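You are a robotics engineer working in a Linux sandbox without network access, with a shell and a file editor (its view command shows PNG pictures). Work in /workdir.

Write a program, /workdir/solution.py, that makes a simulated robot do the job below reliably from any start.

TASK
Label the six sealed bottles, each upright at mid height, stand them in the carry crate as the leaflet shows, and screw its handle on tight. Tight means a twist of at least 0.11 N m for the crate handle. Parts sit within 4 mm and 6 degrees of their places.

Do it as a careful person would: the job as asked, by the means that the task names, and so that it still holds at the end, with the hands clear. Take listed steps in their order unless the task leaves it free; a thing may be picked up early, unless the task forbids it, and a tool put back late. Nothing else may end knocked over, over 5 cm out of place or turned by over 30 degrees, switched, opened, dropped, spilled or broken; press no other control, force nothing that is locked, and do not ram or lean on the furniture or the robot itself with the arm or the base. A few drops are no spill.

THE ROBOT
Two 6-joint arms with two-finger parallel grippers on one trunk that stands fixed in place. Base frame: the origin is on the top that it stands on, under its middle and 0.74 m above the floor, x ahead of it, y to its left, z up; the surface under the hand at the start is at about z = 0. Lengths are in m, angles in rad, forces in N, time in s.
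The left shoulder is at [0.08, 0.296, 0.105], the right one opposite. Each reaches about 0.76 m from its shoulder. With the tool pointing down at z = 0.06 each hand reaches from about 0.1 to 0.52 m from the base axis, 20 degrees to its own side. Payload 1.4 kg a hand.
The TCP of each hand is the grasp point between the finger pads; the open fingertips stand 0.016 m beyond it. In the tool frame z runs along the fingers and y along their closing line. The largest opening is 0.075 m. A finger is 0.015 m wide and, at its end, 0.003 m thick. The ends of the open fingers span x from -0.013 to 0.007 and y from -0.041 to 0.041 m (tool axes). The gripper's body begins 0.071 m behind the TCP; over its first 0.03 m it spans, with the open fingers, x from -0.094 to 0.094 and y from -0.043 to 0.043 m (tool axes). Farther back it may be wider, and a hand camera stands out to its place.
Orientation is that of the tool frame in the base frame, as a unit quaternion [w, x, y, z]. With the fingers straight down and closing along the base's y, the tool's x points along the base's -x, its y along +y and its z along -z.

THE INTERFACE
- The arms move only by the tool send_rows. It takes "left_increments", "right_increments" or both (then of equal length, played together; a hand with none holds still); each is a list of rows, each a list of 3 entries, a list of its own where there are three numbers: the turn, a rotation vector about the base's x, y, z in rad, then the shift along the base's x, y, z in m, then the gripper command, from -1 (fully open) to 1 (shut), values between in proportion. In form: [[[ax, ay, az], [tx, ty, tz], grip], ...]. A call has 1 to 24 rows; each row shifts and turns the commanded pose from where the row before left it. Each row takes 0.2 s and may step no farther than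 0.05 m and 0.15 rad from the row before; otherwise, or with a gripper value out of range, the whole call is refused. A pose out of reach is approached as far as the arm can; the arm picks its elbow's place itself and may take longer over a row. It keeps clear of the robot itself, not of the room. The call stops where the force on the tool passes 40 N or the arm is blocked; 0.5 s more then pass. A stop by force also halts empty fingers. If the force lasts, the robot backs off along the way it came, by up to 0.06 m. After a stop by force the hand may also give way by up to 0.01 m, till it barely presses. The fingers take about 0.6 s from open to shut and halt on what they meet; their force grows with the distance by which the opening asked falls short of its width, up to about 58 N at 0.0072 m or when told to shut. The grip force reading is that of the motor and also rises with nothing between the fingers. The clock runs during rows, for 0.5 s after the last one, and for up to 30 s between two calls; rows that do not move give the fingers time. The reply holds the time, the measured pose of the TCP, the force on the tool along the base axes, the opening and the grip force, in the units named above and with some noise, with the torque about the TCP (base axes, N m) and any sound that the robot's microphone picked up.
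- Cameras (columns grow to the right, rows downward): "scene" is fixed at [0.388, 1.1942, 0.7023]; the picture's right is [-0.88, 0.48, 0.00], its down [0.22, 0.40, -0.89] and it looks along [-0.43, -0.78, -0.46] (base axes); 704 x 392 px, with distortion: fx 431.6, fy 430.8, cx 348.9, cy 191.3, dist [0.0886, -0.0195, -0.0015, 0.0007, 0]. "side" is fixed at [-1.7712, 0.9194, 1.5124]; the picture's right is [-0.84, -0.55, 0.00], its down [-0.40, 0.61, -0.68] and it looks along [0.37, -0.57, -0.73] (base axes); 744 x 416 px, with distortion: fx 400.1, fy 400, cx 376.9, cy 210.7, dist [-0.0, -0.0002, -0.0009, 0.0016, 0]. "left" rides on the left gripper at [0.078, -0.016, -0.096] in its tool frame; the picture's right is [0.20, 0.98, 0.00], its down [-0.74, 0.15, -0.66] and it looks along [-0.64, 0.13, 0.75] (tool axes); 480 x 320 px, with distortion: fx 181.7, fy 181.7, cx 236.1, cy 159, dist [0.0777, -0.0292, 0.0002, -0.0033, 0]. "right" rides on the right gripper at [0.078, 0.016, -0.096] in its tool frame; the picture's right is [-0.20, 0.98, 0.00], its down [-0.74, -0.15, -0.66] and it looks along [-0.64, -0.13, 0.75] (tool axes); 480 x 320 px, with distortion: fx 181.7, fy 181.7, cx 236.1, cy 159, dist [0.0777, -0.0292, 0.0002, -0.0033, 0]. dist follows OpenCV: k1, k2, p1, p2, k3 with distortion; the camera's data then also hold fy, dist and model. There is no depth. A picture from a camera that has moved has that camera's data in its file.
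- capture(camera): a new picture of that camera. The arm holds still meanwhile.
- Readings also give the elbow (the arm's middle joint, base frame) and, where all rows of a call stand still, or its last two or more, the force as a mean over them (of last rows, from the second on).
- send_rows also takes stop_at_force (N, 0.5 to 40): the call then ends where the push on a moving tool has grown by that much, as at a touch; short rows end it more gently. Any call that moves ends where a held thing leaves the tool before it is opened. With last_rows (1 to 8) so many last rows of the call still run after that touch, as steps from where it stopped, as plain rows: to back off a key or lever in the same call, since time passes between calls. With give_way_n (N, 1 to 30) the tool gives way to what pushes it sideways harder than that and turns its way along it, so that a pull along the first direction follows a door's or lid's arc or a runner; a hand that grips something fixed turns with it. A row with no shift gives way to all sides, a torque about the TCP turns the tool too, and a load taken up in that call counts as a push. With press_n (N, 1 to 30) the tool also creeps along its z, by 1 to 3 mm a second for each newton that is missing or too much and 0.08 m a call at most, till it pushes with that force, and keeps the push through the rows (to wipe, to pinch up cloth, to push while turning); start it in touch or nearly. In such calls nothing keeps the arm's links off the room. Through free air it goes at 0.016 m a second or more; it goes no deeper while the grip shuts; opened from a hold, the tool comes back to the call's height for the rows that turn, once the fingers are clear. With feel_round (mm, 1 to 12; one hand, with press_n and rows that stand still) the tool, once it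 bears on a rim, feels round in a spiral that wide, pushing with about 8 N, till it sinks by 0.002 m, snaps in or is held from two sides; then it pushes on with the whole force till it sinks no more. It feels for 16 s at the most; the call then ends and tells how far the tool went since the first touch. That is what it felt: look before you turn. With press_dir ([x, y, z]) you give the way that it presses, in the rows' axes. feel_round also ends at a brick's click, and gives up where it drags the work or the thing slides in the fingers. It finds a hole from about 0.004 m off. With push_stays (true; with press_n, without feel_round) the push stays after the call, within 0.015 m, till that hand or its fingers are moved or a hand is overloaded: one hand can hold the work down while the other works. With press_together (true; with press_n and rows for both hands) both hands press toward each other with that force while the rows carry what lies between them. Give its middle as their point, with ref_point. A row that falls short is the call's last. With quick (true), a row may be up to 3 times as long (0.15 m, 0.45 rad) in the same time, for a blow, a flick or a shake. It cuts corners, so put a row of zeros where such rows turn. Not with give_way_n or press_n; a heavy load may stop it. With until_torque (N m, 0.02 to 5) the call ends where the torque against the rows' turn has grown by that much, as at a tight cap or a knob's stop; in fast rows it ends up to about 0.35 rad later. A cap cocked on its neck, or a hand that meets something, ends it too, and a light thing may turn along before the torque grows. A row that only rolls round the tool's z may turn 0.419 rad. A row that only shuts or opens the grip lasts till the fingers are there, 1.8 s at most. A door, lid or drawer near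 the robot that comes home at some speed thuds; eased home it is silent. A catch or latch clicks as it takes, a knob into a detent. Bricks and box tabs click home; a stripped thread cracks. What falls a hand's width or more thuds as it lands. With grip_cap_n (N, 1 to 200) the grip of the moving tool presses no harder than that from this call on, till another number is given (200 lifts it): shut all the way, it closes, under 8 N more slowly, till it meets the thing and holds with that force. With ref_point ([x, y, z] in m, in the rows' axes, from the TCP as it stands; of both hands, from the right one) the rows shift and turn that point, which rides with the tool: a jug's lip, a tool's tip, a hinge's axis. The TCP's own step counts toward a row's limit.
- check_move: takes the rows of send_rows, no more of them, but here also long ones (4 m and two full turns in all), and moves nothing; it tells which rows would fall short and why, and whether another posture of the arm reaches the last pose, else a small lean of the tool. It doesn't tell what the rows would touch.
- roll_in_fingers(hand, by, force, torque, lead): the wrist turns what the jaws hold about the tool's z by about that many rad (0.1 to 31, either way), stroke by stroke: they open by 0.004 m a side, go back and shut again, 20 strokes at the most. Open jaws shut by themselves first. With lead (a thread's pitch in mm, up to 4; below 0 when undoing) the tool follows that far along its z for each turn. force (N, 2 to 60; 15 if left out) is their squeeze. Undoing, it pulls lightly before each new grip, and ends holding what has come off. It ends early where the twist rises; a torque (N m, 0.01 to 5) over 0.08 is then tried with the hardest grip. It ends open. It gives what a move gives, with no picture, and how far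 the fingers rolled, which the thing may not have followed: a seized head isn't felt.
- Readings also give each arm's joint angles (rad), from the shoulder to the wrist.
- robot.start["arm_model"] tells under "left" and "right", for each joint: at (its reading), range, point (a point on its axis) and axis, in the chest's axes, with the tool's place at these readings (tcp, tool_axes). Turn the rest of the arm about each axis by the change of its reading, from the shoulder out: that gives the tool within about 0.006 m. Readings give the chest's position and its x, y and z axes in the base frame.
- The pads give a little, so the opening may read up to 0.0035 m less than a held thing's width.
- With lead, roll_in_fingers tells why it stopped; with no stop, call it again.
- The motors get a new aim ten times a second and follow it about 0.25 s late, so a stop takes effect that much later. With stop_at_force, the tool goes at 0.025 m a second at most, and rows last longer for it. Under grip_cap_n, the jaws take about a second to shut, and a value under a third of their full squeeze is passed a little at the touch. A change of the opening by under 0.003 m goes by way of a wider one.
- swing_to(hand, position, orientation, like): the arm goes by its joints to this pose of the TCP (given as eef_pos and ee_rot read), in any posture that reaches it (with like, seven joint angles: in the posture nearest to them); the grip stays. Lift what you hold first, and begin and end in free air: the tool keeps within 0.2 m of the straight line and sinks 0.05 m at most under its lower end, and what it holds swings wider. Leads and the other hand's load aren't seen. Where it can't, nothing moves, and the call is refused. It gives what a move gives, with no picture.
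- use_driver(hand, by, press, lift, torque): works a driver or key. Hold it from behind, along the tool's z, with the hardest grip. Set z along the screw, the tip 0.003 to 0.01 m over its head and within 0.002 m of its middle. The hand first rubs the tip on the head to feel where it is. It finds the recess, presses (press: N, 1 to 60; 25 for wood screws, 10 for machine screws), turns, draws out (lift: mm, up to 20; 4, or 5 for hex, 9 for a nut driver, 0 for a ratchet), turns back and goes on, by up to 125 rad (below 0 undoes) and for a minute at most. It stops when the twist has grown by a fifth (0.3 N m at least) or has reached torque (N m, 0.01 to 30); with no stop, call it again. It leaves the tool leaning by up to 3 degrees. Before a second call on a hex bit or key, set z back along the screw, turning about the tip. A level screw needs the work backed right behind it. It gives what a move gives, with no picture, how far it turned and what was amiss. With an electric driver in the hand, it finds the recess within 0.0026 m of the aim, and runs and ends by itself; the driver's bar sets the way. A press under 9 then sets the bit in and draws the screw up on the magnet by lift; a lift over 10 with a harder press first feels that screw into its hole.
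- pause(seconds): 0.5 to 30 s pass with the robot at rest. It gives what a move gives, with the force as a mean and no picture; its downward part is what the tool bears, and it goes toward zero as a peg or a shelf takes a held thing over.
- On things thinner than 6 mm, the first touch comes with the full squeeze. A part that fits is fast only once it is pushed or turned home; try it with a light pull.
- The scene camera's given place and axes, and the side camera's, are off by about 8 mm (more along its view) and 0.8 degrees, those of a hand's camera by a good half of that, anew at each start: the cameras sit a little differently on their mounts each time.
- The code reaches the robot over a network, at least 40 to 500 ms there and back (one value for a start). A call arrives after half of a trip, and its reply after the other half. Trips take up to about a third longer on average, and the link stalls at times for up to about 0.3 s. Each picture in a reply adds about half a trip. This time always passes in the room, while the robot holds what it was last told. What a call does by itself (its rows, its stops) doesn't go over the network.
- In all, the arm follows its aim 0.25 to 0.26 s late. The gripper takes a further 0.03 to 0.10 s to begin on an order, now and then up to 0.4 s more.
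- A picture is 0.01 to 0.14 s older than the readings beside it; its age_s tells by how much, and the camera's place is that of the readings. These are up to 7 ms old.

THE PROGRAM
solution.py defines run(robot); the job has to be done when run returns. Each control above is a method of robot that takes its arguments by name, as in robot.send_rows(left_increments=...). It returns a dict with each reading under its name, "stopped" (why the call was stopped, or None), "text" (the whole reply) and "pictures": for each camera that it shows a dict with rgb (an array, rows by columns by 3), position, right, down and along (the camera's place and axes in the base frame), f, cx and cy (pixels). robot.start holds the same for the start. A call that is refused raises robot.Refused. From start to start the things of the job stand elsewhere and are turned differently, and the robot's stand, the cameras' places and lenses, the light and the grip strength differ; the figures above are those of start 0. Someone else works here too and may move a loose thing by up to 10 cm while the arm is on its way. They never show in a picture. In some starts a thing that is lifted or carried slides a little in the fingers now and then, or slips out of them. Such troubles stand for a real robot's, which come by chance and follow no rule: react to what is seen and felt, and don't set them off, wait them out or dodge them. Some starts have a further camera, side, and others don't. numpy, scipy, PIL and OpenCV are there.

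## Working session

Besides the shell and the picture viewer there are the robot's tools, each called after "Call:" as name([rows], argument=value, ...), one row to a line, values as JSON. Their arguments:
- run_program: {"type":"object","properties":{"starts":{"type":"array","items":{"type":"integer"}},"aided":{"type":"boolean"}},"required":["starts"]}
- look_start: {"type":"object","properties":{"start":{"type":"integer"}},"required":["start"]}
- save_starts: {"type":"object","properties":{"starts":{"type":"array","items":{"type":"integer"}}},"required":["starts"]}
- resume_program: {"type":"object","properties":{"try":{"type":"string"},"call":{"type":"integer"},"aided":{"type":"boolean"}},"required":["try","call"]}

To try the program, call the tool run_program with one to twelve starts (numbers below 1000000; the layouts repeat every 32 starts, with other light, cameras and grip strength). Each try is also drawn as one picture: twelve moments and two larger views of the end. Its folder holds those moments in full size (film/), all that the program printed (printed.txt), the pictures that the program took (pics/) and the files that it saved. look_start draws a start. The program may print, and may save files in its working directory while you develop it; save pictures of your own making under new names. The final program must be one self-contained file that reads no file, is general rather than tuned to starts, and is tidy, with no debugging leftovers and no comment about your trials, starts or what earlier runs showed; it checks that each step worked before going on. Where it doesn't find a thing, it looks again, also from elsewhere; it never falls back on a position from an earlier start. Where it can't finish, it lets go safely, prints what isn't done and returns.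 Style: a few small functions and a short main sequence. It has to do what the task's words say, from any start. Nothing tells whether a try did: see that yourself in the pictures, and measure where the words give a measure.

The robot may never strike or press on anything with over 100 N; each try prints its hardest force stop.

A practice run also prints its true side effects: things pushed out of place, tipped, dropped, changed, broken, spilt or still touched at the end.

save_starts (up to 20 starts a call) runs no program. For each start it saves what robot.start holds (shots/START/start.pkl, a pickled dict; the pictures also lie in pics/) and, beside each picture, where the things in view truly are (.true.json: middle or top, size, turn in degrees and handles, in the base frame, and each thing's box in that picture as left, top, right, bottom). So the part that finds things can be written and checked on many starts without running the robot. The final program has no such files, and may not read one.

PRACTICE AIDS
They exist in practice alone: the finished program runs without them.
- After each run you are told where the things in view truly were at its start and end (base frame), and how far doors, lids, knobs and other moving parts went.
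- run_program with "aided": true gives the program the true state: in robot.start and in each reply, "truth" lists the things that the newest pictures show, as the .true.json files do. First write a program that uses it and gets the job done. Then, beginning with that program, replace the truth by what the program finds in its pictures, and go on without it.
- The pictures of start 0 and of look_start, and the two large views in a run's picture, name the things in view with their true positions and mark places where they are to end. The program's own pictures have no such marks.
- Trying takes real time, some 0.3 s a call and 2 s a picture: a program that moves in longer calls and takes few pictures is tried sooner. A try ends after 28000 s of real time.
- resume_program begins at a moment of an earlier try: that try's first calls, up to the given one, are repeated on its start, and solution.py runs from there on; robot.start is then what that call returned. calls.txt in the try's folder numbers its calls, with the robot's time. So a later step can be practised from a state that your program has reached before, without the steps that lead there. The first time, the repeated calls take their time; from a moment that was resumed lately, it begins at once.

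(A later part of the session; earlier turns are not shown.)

```bash
cd /workdir; cat src/e_*.py src/f_*.py
```

```text
# ---------------------------------------------------------------- planning

ARM_BALLS = [np.array([[0, 0, z, 42] for z in (60, 120, 180, 250)]) * MM,
             np.array([[0, 0, 0, 45]] + [[-60, 0, z, 34] for z in (20, 70, 120, 170, 220)]) * MM,
             np.array([[0, 0, 0, 40], [-55, 0, 74, 40], [0, 0, 74, 37]]) * MM]
PALM_BALLS = np.array([[-44, 0, -100, 33], [-44, 0, -135, 33], [86, -17, -104, 18]]
                      + [[x, y, -78, 17] for x in (-80, -55, -30, -5) for y in (-32, 0, 32)]
                      + [[x, -12, -115, 11] for x in (0, 20, 40, 60)]) * MM
FINGER_BALLS = np.array([[4, 2, 14, 2], [-6, 2, 12, 2], [3, 3, 4, 3], [-11, 3, 2, 3], [2, 4, -9, 4], [-19, 4, -9, 4],
                         [0, 7, -24, 7], [-30, 6, -24, 6], [-2, 10, -40, 10], [-25, 10, -40, 10], [-48, 8, -42, 8],
                         [-4, 13, -56, 13], [-35, 13, -58, 13], [-75, 12, -60, 12]]) * MM
LOAD_BALLS = {BOTTLE: np.vstack([[[0, 0, z, 26] for z in (26, 45, 65, 85, 103)], np.c_[ring(19, 6, 8)[:, :3], [7] * 8]]) * MM,
              HANDLE: np.array([[0, 0, z, 8] for z in range(6, 140, 16)] + [[22, 0, 147, 10], [-22, 0, 147, 10]]) * MM,
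              LABEL: np.array([[0, -16, -4, 6], [0, 16, -4, 6]]) * MM}
TRUNK = Thing(Shape([cylinder(55, (0, 900))]), np.eye(4))
PEDESTAL = Thing(Shape([cylinder(55, (0, 150)), slab(38, 102, (0, 6))]), shift(*BASE))
SKYLINE = 0.18
HIGHWAY = ik(tool_pose(polar(0, 0.28, 0.34), 0, 42 * DEG))
SPARE = 0.06
AMPLE = 0.014


def hand_balls(gap, load=None):
    """Balls (x, y, z, radius in tool axes) that cover the hand and what it holds."""
    balls = [PALM_BALLS] + [(FINGER_BALLS + [0, gap / 2, 0, 0]) * [1, s, 1, 1] for s in SIGNS]
    if load is not None:
        balls.append(np.c_[apply(load.pose, LOAD_BALLS[load.shape][:, :3]), LOAD_BALLS[load.shape][:, 3]])
    return np.vstack(balls)


def clearances(arm, postures, balls, things):
    """Per posture, the room round arm and hand, and the hand's height over the table."""
    sets = ARM_BALLS + [balls]
    centres = [s[:, :3] @ np.swapaxes(T[:, :3, :3], 1, 2) + T[:, None, :3, 3]
               for s, T in zip(sets, arm.frames(postures))]
    points, radii = np.concatenate(centres, 1), np.vstack(sets)[:, 3]
    hand, low, high = centres[-1], points.min((0, 1)) - 0.16, points.max((0, 1)) + 0.16
    room = [(t.distance(points) - radii).min(1) for t in [TRUNK] + things
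            if t is TRUNK or ((low < t.place) & (t.place < high))[:2].all()]
    room.append((PEDESTAL.distance(hand) - balls[:, 3]).min(1))
    room.append((np.linalg.norm(hand[:, :, None] - centres[0][:, None], axis=3) - balls[:, 3:] - 0.036).min((1, 2)))
    return np.min(room, 0), (hand[..., 2] - balls[:, 3]).min(1)


def between(a, b, step=0.04):
    return np.linspace(a, b, int(abs(b - a).max() / step) + 2)


def straight(A, B, step=0.01):
    """Poses along a straight move from A to B, without A."""
    move, swing = step_between(A, B)
    n = int(max(np.linalg.norm(move) / step, np.linalg.norm(swing) / (10 * step))) + 1
    return [about(A[:3, 3], twist(t * np.r_[move, swing])) @ A for t in np.arange(1, n + 1) / n]


def leant(T, angle, point=None):
    """A pose swung about a point, so that whatever hangs down moves away from the arm's base."""
    point = T[:3, 3] if point is None else point
    return about(point, turn(2, bearing(point)) @ turn(1, -angle) @ turn(2, -bearing(point))) @ T


def room_for(arm, legs, things):
    """The least room round legs of (poses, opening, load); below zero if one is out of reach."""
    if not all(arm.reaches(*poses) for poses, _, _ in legs):
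        return -1.0
    return min(clearances(arm, [arm.joints(T) for T in poses], hand_balls(gap, load), things)[0].min()
               for poses, gap, load in legs)


def choose(arm, plans, things, least=0.004):
    """The first plan with ample room, else the roomiest that has the least room, else None."""
    best = None
    for plan in plans:
        plan.room = min(room_for(arm, plan.legs, things), AMPLE)
        if plan.room > least:
            best, least = plan, plan.room
            if least == AMPLE:
                break
    return best


def way_up(arm, start, is_free):
    """Postures from start to the height at which the arm can swing round; a random tree finds the gaps."""
    rng, paths = np.random.default_rng(0), [[start]]
    for attempt in range(500):
        path = paths[-1]
        top = HIGHWAY - arm.offsets + [min(path[-1][0], 70 * DEG), 0, 0, 0, 0, 0]
        if is_free(path[-1], top):
            return path + [top]
        paths.sort(key=lambda path: arm.tool(path[-1])[2, 3])
        for _ in range(4):
            path = paths[int(len(paths) * rng.random() ** 0.5)] if attempt > 20 else [start]
            T = shift(*rng.normal(0, 0.025, 2), rng.uniform(0, 0.05)) @ arm.tool(path[-1])
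            T = about(T[:3, 3], turn(2, rng.normal(0, 0.15))) @ T
            vias = (arm.joints(leant(T, angle)) for angle in np.arange(rng.uniform(-0.1, 0.15), 0.4, 0.04))
            via = next((q for q in vias if joint_room(q) > SPARE), None)
            if via is not None and is_free(path[-1], via):
                paths.append(path + [via])
                break
    return None


def route(arm, goal, things):
    """Joint waypoints to a goal that keep clear, and high over the table where they can."""
    start, load = arm.aim, arm.load
    ends, balls = np.array([start, goal]), hand_balls(arm.gap, load)
    hangs = load is not None and load.shape is BOTTLE and load.pose[2, 2] < -0.4
    end_room = np.min(clearances(arm, ends, balls, things), 0)

    def is_free(a, b, floor=0.0):
        postures = between(a, b)
        room, height = clearances(arm, postures, balls, things)
        wanted = np.minimum(margin, (end_room - 0.002 + 0.04 * abs(postures[:, None] - ends).max(2)).min(1))
        upright = not hangs or (arm.tool(postures) @ load.pose)[:, 2, 2].min() > 0.68
        return upright and (np.minimum(room, height) >= wanted).all() and height.min() > floor

    for margin in (0.022, 0.013, 0.006):
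        if is_free(start, goal, SKYLINE * (np.linalg.norm(step_between(*fk(ends))[0]) > 0.12)):
            return [goal]
        out, back = way_up(arm, start, is_free), way_up(arm, goal, is_free)
        if out and back:
            path, short = out + back[::-1], [0]
            while short[-1] < len(path) - 1:
                here = short[-1]
                short.append(next(k for k in range(len(path) - 1, here, -1) if k == here + 1 or is_free(
                    path[here], path[k], SKYLINE * (here < len(out) <= k))))
            return [path[k] for k in short[1:]]
    raise Setback("no free way")


# --------------------------------------------------------------------- arm

OPEN = 0.075
SHIVER = np.array([12, 28, -30, 22, 18, 16]) * 0.001


class Arm:
    """One arm. Postures are joint readings; poses are true ones once offsets and base hold its errors."""

    def __init__(self, robot, hand):
        self.robot, self.hand, self.side = robot, hand, SIDE[hand]
        self.offsets, self.base, self.mount, self.load = np.zeros(6), np.eye(4), MOUNT, None
        self.read(robot.start)
        self.aim, self.jaws = self.q, 1 - 2 * min(self.gap, OPEN) / OPEN

    def read(self, reply):
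        w, x, y, z = reply[self.hand + "_ee_rot"]
        T = shift(*reply[self.hand + "_eef_pos"]) @ twist(np.r_[0, 0, 0, Rotation.from_quat([x, y, z, w]).as_rotvec()])
        self.q, self.gap = ik(T, self.side), reply[self.hand + "_finger_gap"]
        self.force, self.moment = (np.array(reply[self.hand + k]) for k in ("_ft_force", "_moment"))

    def frames(self, postures):
        return [self.base @ T for T in link_frames(postures + self.offsets, self.side)]

    def tool(self, postures):
        return self.frames(postures)[-1]

    @property
    def pose(self):
        return self.tool(self.q)

    @property
    def target(self):
        return self.tool(self.aim)

    def joints(self, T):
        return ik(inv(self.base) @ T, self.side) - self.offsets

    def reaches(self, *poses):
        return all(joint_room(self.joints(T)) > SPARE for T in poses)

    def eased(self, T, point=None, most=30 * DEG):
        """The pose, leant outward as little as the joints demand."""
        leaning = (leant(T, angle, point) for angle in np.arange(0, most + 1e-6, 2 * DEG))
        return next((P for P in leaning if joint_room(self.joints(P)) > 1.3 * SPARE), leant(T, most, point))

    def play(self, postures, **options):
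        """Send one row per posture. Gives the reason if the robot stopped short."""
        postures = np.array(postures)
        if joint_room(postures).min() < min(0.005, joint_room(self.aim)):
            raise Setback("out of reach")
        for k in range(0, len(postures), 24):
            part = np.vstack([self.aim, postures[k:k + 24]])
            poses = fk(part, self.side)
            rows = [[swing.tolist(), move.tolist(), self.jaws] for move, swing in map(step_between, poses, poses[1:])]
            try:
                reply = self.robot.send_rows(**{self.hand + "_increments": rows}, **options)
            except self.robot.Refused as refusal:
                raise Setback(f"a move was refused: {refusal}")
            self.read(reply)
            self.aim = part[-1]
            if reply["stopped"] or "out of reach" in reply["text"]:
                self.aim = self.q
                return reply["stopped"] or "out of reach"
        return None

    def spaced(self, waypoints, step=0.04):
        """Postures along joint waypoints, close enough together for one row each."""
        postures, a = [], self.aim
        for b in waypoints:
            poses = fk(np.linspace(a, b, 9), self.side)
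            size = max(max(np.linalg.norm(move) / step, np.linalg.norm(swing) / min(0.135, 8 * step))
                       for move, swing in map(step_between, poses, poses[1:]))
            postures += list(np.linspace(a, b, int(8 * size) + 2)[1:])
            a = b
        return postures

    def follow(self, waypoints, step=0.04):
        stopped = self.play(self.spaced(waypoints, step))
        if stopped:
            raise Setback(stopped)

    def glide(self, *poses, step=0.02):
        """Move in straight lines through poses."""
        legs = zip((self.target,) + poses, poses)
        self.follow([self.joints(T) for A, B in legs for T in straight(A, B, step)], 1.3 * step)

    def creep(self, T):
        """Glide to a pose close by, then take up the lag that friction leaves."""
        self.glide(T, step=0.005)
        self.play([self.aim + np.clip(self.aim - self.q, -0.02, 0.02)] * 2)

    def travel(self, T, things):
        if joint_room(self.joints(T)) < 0.01:
            raise Setback("out of reach")
        self.follow(route(self, self.joints(T), things))

    def settle(self, T, within=0.0012, tries=3):
        """Come to rest exactly at a nearby pose; a dying shiver undoes the joints' friction."""
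        q = self.joints(T)
        for _ in range(tries):
            lead = [self.joints(P) for P in straight(self.target, T, 0.015)]
            stopped = self.play(lead + [q + SHIVER * (1 - k / 10) * (-1) ** k for k in range(11)])
            if stopped:
                raise Setback(stopped)
            miss = np.linalg.norm(step_between(self.pose, T)[0])
            if miss > 0.025:
                raise Setback("something is in the way")
            self.aim = self.q
            if miss < within and abs(self.q - q).max() < 0.01:
                break

    def open(self, gap):
        self.jaws, self.load = 1 - 2 * gap / OPEN, None
        self.play([self.aim] * 2)

    def squeeze(self, force):
        self.jaws = 1.0
        self.play([self.aim], grip_cap_n=force)

    def take(self, load, width, force, way, step=0.008):
        """Shut the fingers, check that they hold something of that width, and lift it along a way."""
        load.way, load.gap, load.first = [self.target, *way], self.gap, load.pose
        self.squeeze(force)
        self.play([self.aim] * 3)
        if abs(self.gap - width) > 0.004:
            raise Setback("the grip missed")
        self.load, load.width = load, self.gap
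        self.glide(*way, step=step)

    def look(self):
        view = View(self.robot.capture(camera=self.hand)["pictures"][self.hand], self.gap)
        view.place(self.tool(view.q), self.mount)
        return view

    def rise(self, height):
        """Lift the hand straight up, leaning it outward as the arm's joints demand."""
        T = self.target
        frame = shift(*T[:3, 3]) @ turn(2, heading(T[:2, 3] - BASE * [1, self.side]))
        self.follow([self.joints(shift(z=t * (height - T[2, 3])) @ frame @ turn(1, -t * 32 * DEG) @ inv(frame) @ T)
                     for t in np.arange(1, 7) / 6])
# ------------------------------------------------------------------ survey

OUTLOOKS = ([(a, 0.17, 32, 70) for a in (-65, -40, -10, 20, 50, 80)]
            + [(a, 0.17, 32, 0) for a in (75, 50, 25, -5, -35, -60)]
            + [(a, 0.17, 32, -70) for a in (-65, -35, -5, 25, 50)] + [(a, 0.27, 24, -95) for a in (-30, -60)])


class Table:
    """What the robot knows of the things on the table. A labelled bottle's x axis goes through its label."""

    def __init__(self):
        self.crate = self.rack = self.cradle = self.handle = self.stand = self.bare = self.bench = None
        self.bottles, self.slots, self.mounted, self.tight = [], list(SLOTS), False, False

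    def things(self, *without):
        things = [t for t in [self.crate, self.rack, self.cradle, self.handle, self.stand] + self.bottles
                  if t is not None and t not in without]
        return things + [Thing(LABEL, self.rack.pose @ slot) for slot in self.slots if self.rack in things]

    def cell_of(self, bottle):
        misses = [np.linalg.norm((self.crate.pose @ cell)[:2, 3] - bottle.middle[:2]) for cell in CELLS]
        return int(np.argmin(misses)) if bottle.upright and min(misses) < 0.025 else None

    def loose(self):
        return [b for b in self.bottles if self.cell_of(b) is None]

    def crated(self):
        """The bottles in the crate, each with its cell."""
        return {b: CELLS[self.cell_of(b)] for b in self.bottles if self.cell_of(b) is not None}

    def cradled(self, bottle):
        return not bottle.upright and np.linalg.norm((bottle.middle - self.cradle.point(0.02))[:2]) < 0.035


def park_right_arm(robot):
    arm = Arm(robot, "right")
    arm.rise(0.24)
    arm.follow([arm.joints(shift(0, -2 * BASE[1]) @ tool_pose(polar(-30 * DEG, 0.22, 0.32), -30 * DEG, 42 * DEG))])


def look_round(arm, things, skew):
    """Pictures of the whole table from above the bottles."""
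    views = []
    for angle, radius, pitch, roll in OUTLOOKS:
        angle = (angle + skew) * DEG
        arm.travel(arm.eased(tool_pose(polar(angle, radius, 0.24), angle, pitch * DEG, roll * DEG)), things)
        if not views:
            arm.open(OPEN)
        views.append(arm.look())
    return views


def best_pose(view, thing, parts, poses, odds, others):
    """The number of the pose that a picture supports best; a bottle's colours count as well."""
    support = edge_support(view, parts, poses, others)
    if thing.shape is BOTTLE:
        support += 0.15 * (1 + bottle_evidence([view], [view.clear], thing.colour, poses))
    return np.argmax(support * odds)


def fit_thing(views, thing, others, parts=None):
    """The small move that brings a thing onto its image, and the share of its edges that are there."""
    parts, start = parts or [(thing.shape, np.eye(4))], np.zeros(6)
    if len(views) == 1:
        moves = lattice((-20, 20, 2), (-20, 20, 2), (-12, 12, 3))
        poses = np.tile(thing.pose, (len(moves), 1, 1))
        poses[:, :3, 3] += moves * MM
        start[:3] = MM * moves[best_pose(views[0], thing, parts, poses, 1 - ((moves / [63, 63, 35]) ** 2).sum(1), others)]
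    spin = 1e-5 if thing.shape is BOTTLE and thing.upright else 0.08
    pose, hits = fit_edges(views, parts, lambda x: about(thing.middle, twist(x)) @ thing.pose, start,
                           [0.01, 0.01, 0.0015, 0.008, 0.008, spin], (4, 3, 2, 2, 1.5, 1.5), others)
    return pose @ inv(thing.pose), hits


def level_part(move, point):
    """The part of a move that keeps a thing flat on the table."""
    return about(point, on_table(*(apply(move, point) - point)[:2], heading(move[:3, 0])))


def find_thing(top, shape, guesses, before, others, contents=(), height=0.0):
    """Fit a shape at each guessed pose, and at the one it had before; the best one counts."""
    poses = [pose @ shift(z=height) for pose in guesses(top, None if before is None else before.place)]
    if before is not None and shape is CRATE:
        poses = [pose if pose[:3, 0] @ before.pose[:3, 0] > 0 else pose @ turn(2, np.pi) for pose in poses]
    rated = []
    for k, pose in enumerate(poses if before is None else [before.pose] + poses):
        thing = Thing(shape, pose)
        move, hits = fit_thing(top.views, thing, others, [(shape, np.eye(4)), *contents])
        thing.pose = level_part(move, thing.middle) @ pose
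        rated.append((hits * (1.2 if k == 0 else 1), thing))
    return max(rated, key=lambda pair: pair[0])[1]


def find_label(views, bottle, others, move=np.eye(4)):
    """Turn a bottle's x axis to its label. Gives the label's height on it, or None if none is in view."""
    spins, heights = np.meshgrid(np.arange(0, 360, 2) * DEG, np.arange(25, 126) * MM)
    outward = np.c_[np.cos(spins).ravel(), np.sin(spins).ravel(), np.zeros(spins.size)]
    points = apply(move @ bottle.pose, 0.0252 * outward + np.outer(heights, [0, 0, 1]))
    outward, total, count = outward @ (move @ bottle.pose)[:3, :3].T, 0.0, 0.3
    for view in views:
        _, saturation, value = cv2.cvtColor(sample(view.smooth, view.project(points))[None], cv2.COLOR_RGB2HSV)[0].T
        seen = view.shows(points, others) * np.clip(5 * (unit(view.eye - points) * outward).sum(1) - 1, 0, 1)
        total, count = total + seen * np.clip(np.minimum((0.2 - saturation) / 0.08, (value - 50) / 30), -1, 1), count + seen
    unrolled = np.tile((total / count).reshape(spins.shape).astype(np.float32), 3)
    paper, margin = (cv2.blur(unrolled, size)[:, 180:360] for size in ((49, 41), (59, 51)))
    score = paper - 0.75 * margin
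    best = np.clip(score - 0.96 * score.max(), 0, None)
    if score.max() < 0.25:
        return None
    bottle.pose, bottle.spin_known = bottle.pose @ turn(2, np.angle((best * np.exp(1j * spins)).sum())), True
    return (best * heights).sum() / best.sum()


def recognise(bottles, before):
    """Carry over what was known of the bottles to those seen now, nearest pairs first."""
    pairs = sorted(((np.linalg.norm(new.middle - old.middle), i, j) for i, new in enumerate(bottles)
                    for j, old in enumerate(before) if new.colour == old.colour))
    while pairs:
        distance, i, j = pairs[0]
        new, old = bottles[i], before[j]
        new.labelled = old.labelled
        if old.spin_known and distance < 0.015 and new.pose[:3, 2] @ old.pose[:3, 2] > 0.9:
            new.pose, new.spin_known = shift(*(new.middle - old.middle)[:2]) @ old.pose, True
        pairs = [p for p in pairs if p[1] != i and p[2] != j]


def find_all(views, table):
    """Find everything in the views. Bottles that were in the crate stay there, wherever it is."""
    top, cells = Overhead(views), table.crated()
    table.crate = find_thing(top, CRATE, crate_guesses, table.crate, [], [(BOTTLE, cell) for cell in cells.values()])
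    for bottle, cell in cells.items():
        bottle.pose = table.crate.pose @ cell
    loose = find_bottles(top, list(cells))
    if len(loose) + len(cells) < 6:
        raise Setback("a bottle is out of sight")
    recognise(loose, [b for b in table.bottles if b not in cells])
    table.bottles = bottles = loose + list(cells)
    table.cradle = find_thing(top, CRADLE, cradle_guesses, table.cradle, bottles)
    table.rack = find_thing(top, RACK, rack_guesses, table.rack, bottles)
    if table.rack.pose[0, 0] > 0:
        table.rack.pose = table.rack.pose @ turn(2, np.pi)
    white = [top.hue("white", 0.045, (-8, 8), (-8, 8))[np.unravel_index(
        np.linalg.norm(GRID - (table.rack.pose @ slot)[:2, 3], axis=2).argmin(), GRID.shape[:2])] for slot in SLOTS]
    table.slots = [SLOTS[k] for k in np.argsort(white)[sum(b.labelled for b in bottles):]]
    if table.mounted:
        table.handle.pose[:2, 3] = table.crate.place[:2]
    else:
        table.handle = find_thing(top, HANDLE, handle_guesses, table.handle, bottles, height=0.01)
        table.stand = Thing(STAND, on_table(*table.handle.place[:2]))
    for bottle in loose:
        if not bottle.upright:
            bottle.pose[2, 3] = 0.043 if table.cradled(bottle) else 0.025
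        move, _ = fit_thing(views, bottle, table.things(bottle))
        bottle.pose = level_part(move, bottle.middle) @ bottle.pose
        if bottle.labelled:
            find_label(views, bottle, table.things(bottle))
    bare = top.level(0.0)["table"] > 0.2
    for bottle in bottles:
        bare |= bottle.distance(np.dstack([GRID, np.full(bare.shape, 0.025)])) < 0.02
    table.bare = cv2.distanceTransform(cv2.medianBlur(bare.astype(np.uint8), 5), cv2.DIST_L2, 5) * CELL


def survey(arm, table, skew):
    """Look at the whole table and find everything anew."""
    views = look_round(arm, table.things(), skew)
    arm.offsets, arm.mount = calibrate(views)
    arm.base = base_error(arm.offsets)
    find_all(views, table)


def in_hand(arm, view):
    """What the hand holds, in the base frame."""
    return [] if arm.load is None else [Thing(arm.load.shape, view.tool @ arm.load.pose)]


def locate(arm, view, thing, others, parts=None):
    """Find a thing near its place in a close picture. Gives the move that brings planned poses along."""
    others = others + in_hand(arm, view)
    move, hits = fit_thing([view], thing, others, parts)
    if hits < 0.3 or share(view, "table", apply(move @ thing.pose, thing.shape.bulk[0].core()), others) > 0.35:
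        raise Setback("a thing is not where it was")
    thing.pose = level_part(move, thing.middle) @ thing.pose
    return move


def check_load(arm, view):
    """Measure how the held thing sits in the fingers; it may have slid, or swung about their closing line.

    Gives the move, in tool axes, that makes up for it.
    """
    load, before = arm.load, arm.load.pose
    pose, hits = fit_edges([view], [(load.shape, np.eye(4))], lambda x: view.tool @ twist(x) @ before, np.zeros(6),
                           [0.002, 0.0005, 0.0015, 0.008, 0.04, 1e-5], (8, 5, 3, 2, 1.5))
    load.pose = inv(view.tool) @ pose
    return before @ inv(load.pose)
```

```bash
cd /workdir; cat src/g_*.py src/h_*.py
```

```text
# ----------------------------------------------------------------- bottles

WIDE, BODY_GAP, LOOSE, CAP_GAP = 0.066, 0.0485, 0.046, 0.032
FIRM, LIGHT = 60, 10
HANG = 11 * DEG
ASIDE = np.array([0, 20, -20, 40, -40, 60, -60, 80, -80, 100, -100]) * DEG


def as_load(thing, grip, pose=None):
    """A thing as the tool will hold it: its pose in tool axes."""
    return Plan(thing=thing, shape=thing.shape, pose=inv(grip) @ (thing.pose if pose is None else pose))


def pick_plan(arm, bottle, grip, pitch=None):
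    """The way to a standing bottle's cap and up with it; backward, it sets a bottle down."""
    ready, lifted, load = arm.eased(grip @ shift(z=-0.045)), arm.eased(shift(z=0.02) @ grip), as_load(bottle, grip)
    return Plan(act=pick_up, bottle=bottle, ready=ready, grip=grip, lifted=lifted, load=load, pitch=pitch,
                legs=[([ready, grip], WIDE, None), ([lifted], CAP_GAP, load)])


def pick_plans(arm, bottle, pitches, turns=ASIDE):
    cap = bottle.point(z=CAP_HEIGHT)
    return (pick_plan(arm, bottle, tool_pose(cap, bearing(cap) + aside, pitch * DEG), pitch)
            for pitch in pitches for aside in turns)


def go_to(arm, table, pose, gap=None, *without):
    """Travel to a pose and take a picture there. The fingers take their opening on the way."""
    if gap is not None:
        arm.jaws, arm.gap = 1 - 2 * gap / OPEN, max(gap, arm.gap)
    arm.travel(pose, table.things(*without))
    return arm.look()


def pick_up(arm, table, plan):
    bottle = plan.bottle
    view = go_to(arm, table, plan.ready, WIDE)
    move = locate(arm, view, bottle, table.things(bottle))
    arm.settle(move @ plan.grip)
    arm.take(plan.load, CAP_GAP, FIRM, [arm.eased(move @ plan.lifted)])


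def arc(bottom, yaw, angle):
    """Where the cap is when a bottle leans by an angle toward yaw."""
    return bottom + CAP_HEIGHT * np.array([np.sin(angle) * np.cos(yaw), np.sin(angle) * np.sin(yaw), np.cos(angle)])


def raise_plan(arm, bottle, way, first, last):
    """Lift a lying bottle by its cap, so that it swings down between the fingers.

    The hand faces the way the cap points (1) or against it (-1); its pitch goes from first to last.
    """
    yaw = heading(bottle.pose[:3, 2])
    facing_yaw = yaw if way > 0 else yaw + np.pi
    grip = tool_pose(bottle.point(z=CAP_HEIGHT) + [0, 0, 0.001], facing_yaw, first)
    path = [arm.eased(tool_pose(arc(bottle.place, yaw, angle * DEG) + [0, 0, up], facing_yaw, pitch))
            for angle, up, pitch in zip((78, 66, 54, 42, 38, 38), (0.005,) * 4 + (0.02, 0.04), np.linspace(first, last, 6))]
    hanging = about(bottle.point(z=CAP_HEIGHT), turn(2, yaw) @ turn(1, HANG - np.pi / 2) @ turn(2, -yaw)) @ bottle.pose
    load = as_load(bottle, tool_pose(bottle.point(z=CAP_HEIGHT), facing_yaw, last), hanging)
    ready = arm.eased(shift(z=0.055) @ grip)
    return Plan(act=raise_up, bottle=bottle, ready=ready, grip=grip, path=path, load=load,
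                legs=[([ready, grip], LOOSE + 0.008, None), (path, CAP_GAP, None), (path[-1:], CAP_GAP, load)])


def raise_plans(arm, bottle):
    options = [(1, 10, 5), (1, 10, 10), (1, 0, 5), (1, 20, 15), (1, 0, -2), (1, 25, 25), (1, -10, -5),
               (-1, 22, 26), (-1, 32, 32), (-1, 15, 20)]
    return (raise_plan(arm, bottle, way, first * DEG, last * DEG) for way, first, last in options)


def raise_up(arm, table, plan):
    bottle = plan.bottle
    view = go_to(arm, table, plan.ready, LOOSE + 0.008)
    move = locate(arm, view, bottle, table.things(bottle, table.cradle))
    arm.settle(move @ plan.grip)
    arm.take(plan.load, CAP_GAP, LIGHT, [arm.eased(level_part(move, bottle.middle) @ T) for T in plan.path], 0.01)
    arm.squeeze(FIRM)


def lying_in(cradle):
    return Thing(BOTTLE, cradle.pose @ shift(-0.063, 0, 0.043) @ turn(1, np.pi / 2))


def carry_plan(arm, bottle, cradle, way, pitch):
    """Take a lying bottle round its body and lay it in the cradle as it is."""
    grip, place = (tool_pose(b.point(z=height) + [0, 0, 0.002], heading(way * b.pose[:3, 2]), pitch)
                   for b, height in ((bottle, 0.062), (lying_in(cradle), 0.066)))
    ready, hover, load = arm.eased(shift(z=0.06) @ grip), arm.eased(shift(z=0.05) @ place), as_load(bottle, grip)
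    return Plan(act=carry_to_cradle, bottle=bottle, ready=ready, grip=grip, hover=hover, place=place, load=load,
                legs=[([ready, grip], OPEN, None), ([ready, hover], BODY_GAP, load), ([place], 0.064, None)])


def carry_to_cradle(arm, table, plan):
    bottle = plan.bottle
    view = go_to(arm, table, plan.ready, OPEN)
    move = locate(arm, view, bottle, table.things(bottle))
    arm.settle(move @ plan.grip)
    arm.take(plan.load, BODY_GAP, 35, [move @ shift(z=0.012) @ plan.grip, move @ plan.ready])
    view = go_to(arm, table, plan.hover, None, bottle)
    move = locate(arm, view, table.cradle, table.things(bottle, table.cradle))
    arm.settle(move @ shift(z=0.012) @ plan.place, 0.002)
    arm.glide(move @ shift(z=-0.005) @ plan.place, step=0.004)
    bottle.pose, bottle.spin_known = lying_in(table.cradle).pose, False
    arm.open(0.064)
    arm.glide(move @ plan.hover, step=0.012)


def free_spots(arm, table, bottle, avoid):
    """Places where a bottle can stand, the roomy ones out of the hand's way first."""
    spots = np.array([polar(angle, radius, 0) for radius in np.arange(0.18, 0.47, 0.02)
                      for angle in np.arange(-80 * DEG, 110 * DEG, 0.02 / radius)])
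    room = np.min([np.minimum(t.distance(spots + [0, 0, 0.005]), t.distance(spots + [0, 0, 0.03]))
                   for t in table.things(bottle) + [TRUNK, PEDESTAL]], 0) - 0.025
    way = np.ones(len(spots))
    for poses, gap, load in avoid:
        for ball in all_balls(arm, poses, gap, load):
            if ball[2] - ball[3] < 0.17:
                way = np.minimum(way, np.linalg.norm(spots[:, :2] - ball[:2], axis=1) - ball[3] - 0.025)
    radius = np.linalg.norm(spots[:, :2] - BASE, axis=1)
    cost = (3 * np.maximum(0.04 - room, 0) + 3 * np.maximum(0.04 - way, 0) + np.maximum(abs(radius - 0.25) - 0.04, 0)
            + np.maximum(0.17 - np.linalg.norm(spots - table.crate.place, axis=1), 0) + 0.1 * np.minimum(room, 0.1))
    fits = (room > 0.018) & (way > 0.012) & (sample(table.bare, (spots[:, :2] - GRID[0, 0]) / CELL) > 0.04)
    return spots[fits][np.argsort(cost[fits])]


def all_balls(arm, poses, gap, load):
    """The balls (x, y, z, radius) that cover arm and hand at some poses."""
    frames = arm.frames([arm.joints(T) for T in poses])
    return np.vstack([np.c_[apply(T, balls[:, :3]), balls[:, 3]]
                      for balls, link in zip(ARM_BALLS + [hand_balls(gap, load)], frames) for T in link])


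def stand_plans(arm, table, bottle, avoid):
    """Ways to stand the held bottle on the table, turned so that it can be taken straight to the crate."""
    upright = inv(arm.load.pose)
    spots = free_spots(arm, table, bottle, avoid)
    for patient in (True, False):
        for spot in spots[:60] if patient else spots:
            def plan_for(aside):
                stood = Thing(BOTTLE, on_table(*spot[:2], bearing(spot) + aside - facing(upright)), bottle.colour)
                if bottle.spin_known:
                    regrip = wrap(grip_yaw(table, stood) - bearing(spot))
                    return max(abs(aside), abs(regrip)), stood, regrip
                return abs(aside - (ASIDE.max() if bottle.labelled else 0)), stood, 0.0

            for _, stood, regrip in sorted(map(plan_for, ASIDE), key=lambda p: p[0])[:3 if patient else None]:
                plan = pick_plan(arm, stood, stood.pose @ upright)
                if patient:
                    plan.legs += next(pick_plans(arm, stood, [CRATE_PITCH], [np.clip(regrip, -1.6, 1.6)])).legs
                yield plan


def stand_down(arm, table, bottle, avoid=()):
    """Stand the held bottle on a free spot, out of the way of the legs to avoid."""
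    others = table.things(bottle)
    plan = choose(arm, stand_plans(arm, table, bottle, avoid), others)
    if plan is None:
        raise Setback("no room to stand a bottle")
    arm.travel(plan.lifted, others)
    arm.settle(arm.eased(shift(z=0.008) @ plan.grip), 0.003)
    arm.glide(shift(z=-0.004) @ plan.grip, step=0.004)
    bottle.pose = plan.bottle.pose
    arm.open(WIDE)
    arm.glide(plan.ready, step=0.012)
    view = arm.look()
    move = locate(arm, view, bottle, others)
    if bottle.labelled:
        find_label([view], bottle, others, move @ inv(level_part(move, plan.bottle.middle)))
        if not bottle.spin_known:
            raise Setback("a label is out of sight")


def fetch_plans(arm, table, bottle):
    """All ways to take a bottle from where it is."""
    if bottle.upright:
        yield from pick_plans(arm, bottle, (20, 30, 40, 48, 55))
        return
    if not any(map(table.cradled, table.bottles)):
        yield from (carry_plan(arm, bottle, table.cradle, way, pitch * DEG) for way in SIGNS for pitch in (5, -5, 15, -12))
    yield from raise_plans(arm, bottle)


def move_bottle(arm, table, bottles, avoid=()):
    """Put one of some bottles somewhere else. Tells whether one could be got at."""
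    for bottle in bottles:
        plan = choose(arm, fetch_plans(arm, table, bottle), table.things(bottle), 0.001)
        if plan:
            plan.act(arm, table, plan)
            if arm.load:
                stand_down(arm, table, bottle, avoid)
            return True
    return False


def clear_round(arm, table, bottle, avoid=()):
    """Move a bottle that is in the way of the hand that comes for another one. Tells whether it did."""
    loose = [b for b in table.loose() if b is not bottle]
    plan = choose(arm, fetch_plans(arm, table, bottle), table.things(bottle, *loose), -0.008)
    in_way = [b for b in loose if room_for(arm, plan.legs, [b]) < AMPLE] if plan else []
    return bool(in_way) and move_bottle(arm, table, in_way, plan.legs + list(avoid))


def plan_with_room(arm, table, plans, without, avoid=()):
    """Choose a plan. If loose bottles are in the way of all good ones, move one aside instead and give None."""
    loose = [b for b in table.loose() if b not in without]
    fixed, plans = table.things(*without, *loose), list(plans)
    best = choose(arm, plans, fixed, -0.008)
    if best is None:
        raise Setback("a place is out of reach")
    plan = choose(arm, (p for p in plans if room_for(arm, p.legs, loose) > 0.008), fixed, best.room - 0.004)
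    in_way = [b for b in loose if room_for(arm, best.legs, [b]) < AMPLE]
    return plan or (None if move_bottle(arm, table, in_way, best.legs + list(avoid)) else best)
# ------------------------------------------------------------------ labels

LABEL_GAP = 0.0368


def lay_plan(arm, cradle, load, lean, sway, last):
    """Rest the held bottle's bottom on the cradle's end stop, then let its cap turn in the fingers as it sinks."""
    pivot, yaw = cradle.point(-0.063, 0, 0.035), heading(cradle.pose[:3, 0])
    first = np.arctan2(-load.pose[0, 2], -load.pose[2, 2]) - lean

    def pose(t):
        bottom = cradle.pose @ shift(-0.063, 0, 0.031) @ turn(1, lean + t * (np.pi / 2 - lean)) @ shift(0.003 * t - 0.011)
        return arm.eased(tool_pose(apply(bottom, [0, 0, CAP_HEIGHT]), yaw, first + t * (last - first)), pivot, sway)

    touch, *path = map(pose, np.arange(7) / 6)
    hover, clear = arm.eased(shift(z=0.022) @ touch, most=14 * DEG), shift(z=0.06) @ path[-1]
    return Plan(hover=hover, touch=touch, path=path, clear=clear,
                legs=[([hover, touch], CAP_GAP, load), (path, CAP_GAP, None), ([path[-1], clear], LOOSE, None)])


def lay_plans(arm, cradle, load):
    return (lay_plan(arm, cradle, load, lean * DEG, sway * DEG, last * DEG)
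            for sway, lean, last in product((0, 8, 16, 24), (28, 35, 21, 42), (10, 20, 0)))


def lay_in_cradle(arm, table, bottle, plan):
    view = go_to(arm, table, plan.hover, None, bottle)
    move = locate(arm, view, table.cradle, table.things(bottle, table.cradle))
    arm.settle(arm.eased(move @ shift(z=0.014) @ plan.touch), 0.002)
    arm.glide(move @ plan.touch, step=0.004)
    arm.squeeze(12)
    arm.glide(*(move @ T for T in plan.path), step=0.008)
    bottle.pose = lying_in(table.cradle).pose
    arm.open(LOOSE)
    arm.glide(move @ plan.clear)


def label_grip(crown, pitch):
    """The tool's pose for the label whose crown is at a pose; the fingertips hold its two edges."""
    return crown @ tool_pose([0, 0, -0.008], np.pi / 2, pitch) @ shift(z=-0.009)


def label_plan(arm, table, bottle, slot, pitch):
    """From a place on the rack to the middle of the bottle in the cradle, with the label's top toward the cap."""
    grip = label_grip(table.rack.pose @ slot, pitch)
    crown = on_table(*bottle.point(z=LABEL_HEIGHT)[:2], heading(bottle.pose[:3, 2]) - np.pi / 2) @ shift(z=0.0682)
    drop, press = shift(z=0.0105) @ label_grip(crown, pitch), shift(z=0.0135) @ label_grip(crown, min(pitch, 5 * DEG))
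    near, ready = arm.eased(shift(z=0.02) @ grip), arm.eased(shift(z=0.045) @ grip)
    hover, over = shift(z=0.035) @ drop, shift(z=0.035) @ press
    look = shift(*0.075 * bottle.pose[:3, 2]) @ hover
    return Plan(slot=slot, ready=ready, near=near, grip=grip, look=look, drop=drop, over=over, press=press,
                legs=[([ready, near, grip], 0.049, None), ([look, hover, drop], LOOSE, None), ([over, press], 0.015, None)])


def label_plans(arm, table, bottle):
    slots = sorted(table.slots, key=lambda slot: reach(apply(table.rack.pose, slot[:3, 3])))
    return (label_plan(arm, table, bottle, slot, pitch * DEG) for slot in slots for pitch in (5, -3, 13, 21, -10, 29, 37))


def take_label(arm, table, plan):
    view = go_to(arm, table, plan.ready, 0.049)
    parts = [(LABEL, plan.slot), (RACK, np.eye(4))] + [(LABEL, slot) for slot in table.slots if slot is not plan.slot]
    label = Thing(LABEL, table.rack.pose @ plan.slot)
    move = locate(arm, view, table.rack, table.things(table.rack), parts)
    arm.settle(move @ plan.near)
    arm.creep(move @ plan.grip)
    arm.take(as_load(label, plan.grip), LABEL_GAP, 5, [move @ plan.near, move @ plan.ready])
    table.slots = [slot for slot in table.slots if slot is not plan.slot]


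def stick_label(arm, table, bottle, plan):
    """Set the label on the bottle, press it down with the fingertips and check where it sits."""
    others = table.things(bottle, table.cradle)
    view = go_to(arm, table, plan.look)
    slip = check_load(arm, view)
    move = locate(arm, view, bottle, others)
    drop = move @ plan.drop @ slip
    arm.settle(shift(z=0.012) @ drop, 0.0008)
    arm.creep(drop)
    arm.open(0.045)
    bottle.labelled = True
    arm.glide(move @ plan.over, step=0.01)
    arm.open(0.015)
    arm.settle(move @ shift(z=0.012) @ plan.press, 0.002)
    arm.glide(move @ shift(z=-0.016) @ plan.press, step=0.004)
    arm.glide(move @ plan.over, step=0.01)
    arm.open(WIDE)
    view, before = arm.look(), bottle.middle
    move = locate(arm, view, bottle, others)
    height = find_label([view], bottle, others, move @ inv(level_part(move, before)))
    if height is None:
        raise Setback("the label is not on the bottle")
    print(f"label stuck {1000 * height:.0f} mm above the bottom")


def laying_grips(arm, cradle):
    """The pitches of a cap grip from which a bottle can be laid in the cradle, each with some ways to do so."""
    loads = {pitch: as_load(Thing(BOTTLE, np.eye(4)), tool_pose([0, 0, CAP_HEIGHT], 0, pitch * DEG))
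             for pitch in (30, 37, 44, 23)}
    lays = {pitch: list(islice((p for p in lay_plans(arm, cradle, load) if room_for(arm, p.legs, []) > 0), 12))
            for pitch, load in loads.items()}
    return {pitch: plans for pitch, plans in lays.items() if plans}


def bench_legs(arm, table, grips):
    """What the hand sweeps over the cradle and the rack while it labels a bottle."""
    lying, bare = lying_in(table.cradle), table.things(table.cradle, table.rack, *table.bottles)
    plans = [choose(arm, plans, bare, -1) for plans in (sum(grips.values(), []), raise_plans(arm, lying))]
    plans += [choose(arm, (p for p in label_plans(arm, table, lying) if p.slot is slot), bare) for slot in table.slots]
    return [leg for plan in plans if plan for leg in plan.legs]


def cradle_next(arm, table, bare, grips, bench):
    """Lay one of the bare bottles in the cradle; those that lie, or stand in the way, go first."""
    bare = sorted(bare, key=lambda b: (b.upright, min(room_for(arm, bench, [b]), AMPLE), reach(b.middle)))
    for bottle in bare:
        if not bottle.upright and (move_bottle(arm, table, [bottle], bench) or clear_round(arm, table, bottle, bench)):
            return
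        pick = bottle.upright and choose(arm, pick_plans(arm, bottle, grips), table.things(bottle))
        if pick:
            lay = plan_with_room(arm, table, grips[pick.pitch], [bottle, table.cradle], bench)
            if lay:
                pick_up(arm, table, pick)
                lay_in_cradle(arm, table, bottle, lay)
            return
    if not move_bottle(arm, table, bare, bench) and not any(clear_round(arm, table, b, bench) for b in bare):
        raise Setback("no bare bottle can be got at")


def labelling_step(arm, table):
    """Do the next piece of the labelling. Tells whether there was one."""
    bottle = next((b for b in table.bottles if table.cradled(b)), None)
    bare = [b for b in table.bottles if not b.labelled]
    if bottle is None and not bare:
        return False
    if bottle is None or table.bench is None:
        grips = laying_grips(arm, table.cradle)
        table.bench = bench_legs(arm, table, grips)
    bench = table.bench if bare else []
    if bottle is None:
        cradle_next(arm, table, bare, grips, bench)
    elif bottle.labelled:
        plan = plan_with_room(arm, table, raise_plans(arm, bottle), [bottle, table.cradle], bench)
        if plan:
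            raise_up(arm, table, plan)
            stand_down(arm, table, bottle, bench)
    else:
        plan = plan_with_room(arm, table, label_plans(arm, table, bottle), [bottle, table.cradle, table.rack], bench)
        if plan:
            take_label(arm, table, plan)
            stick_label(arm, table, bottle, plan)
    return True
```

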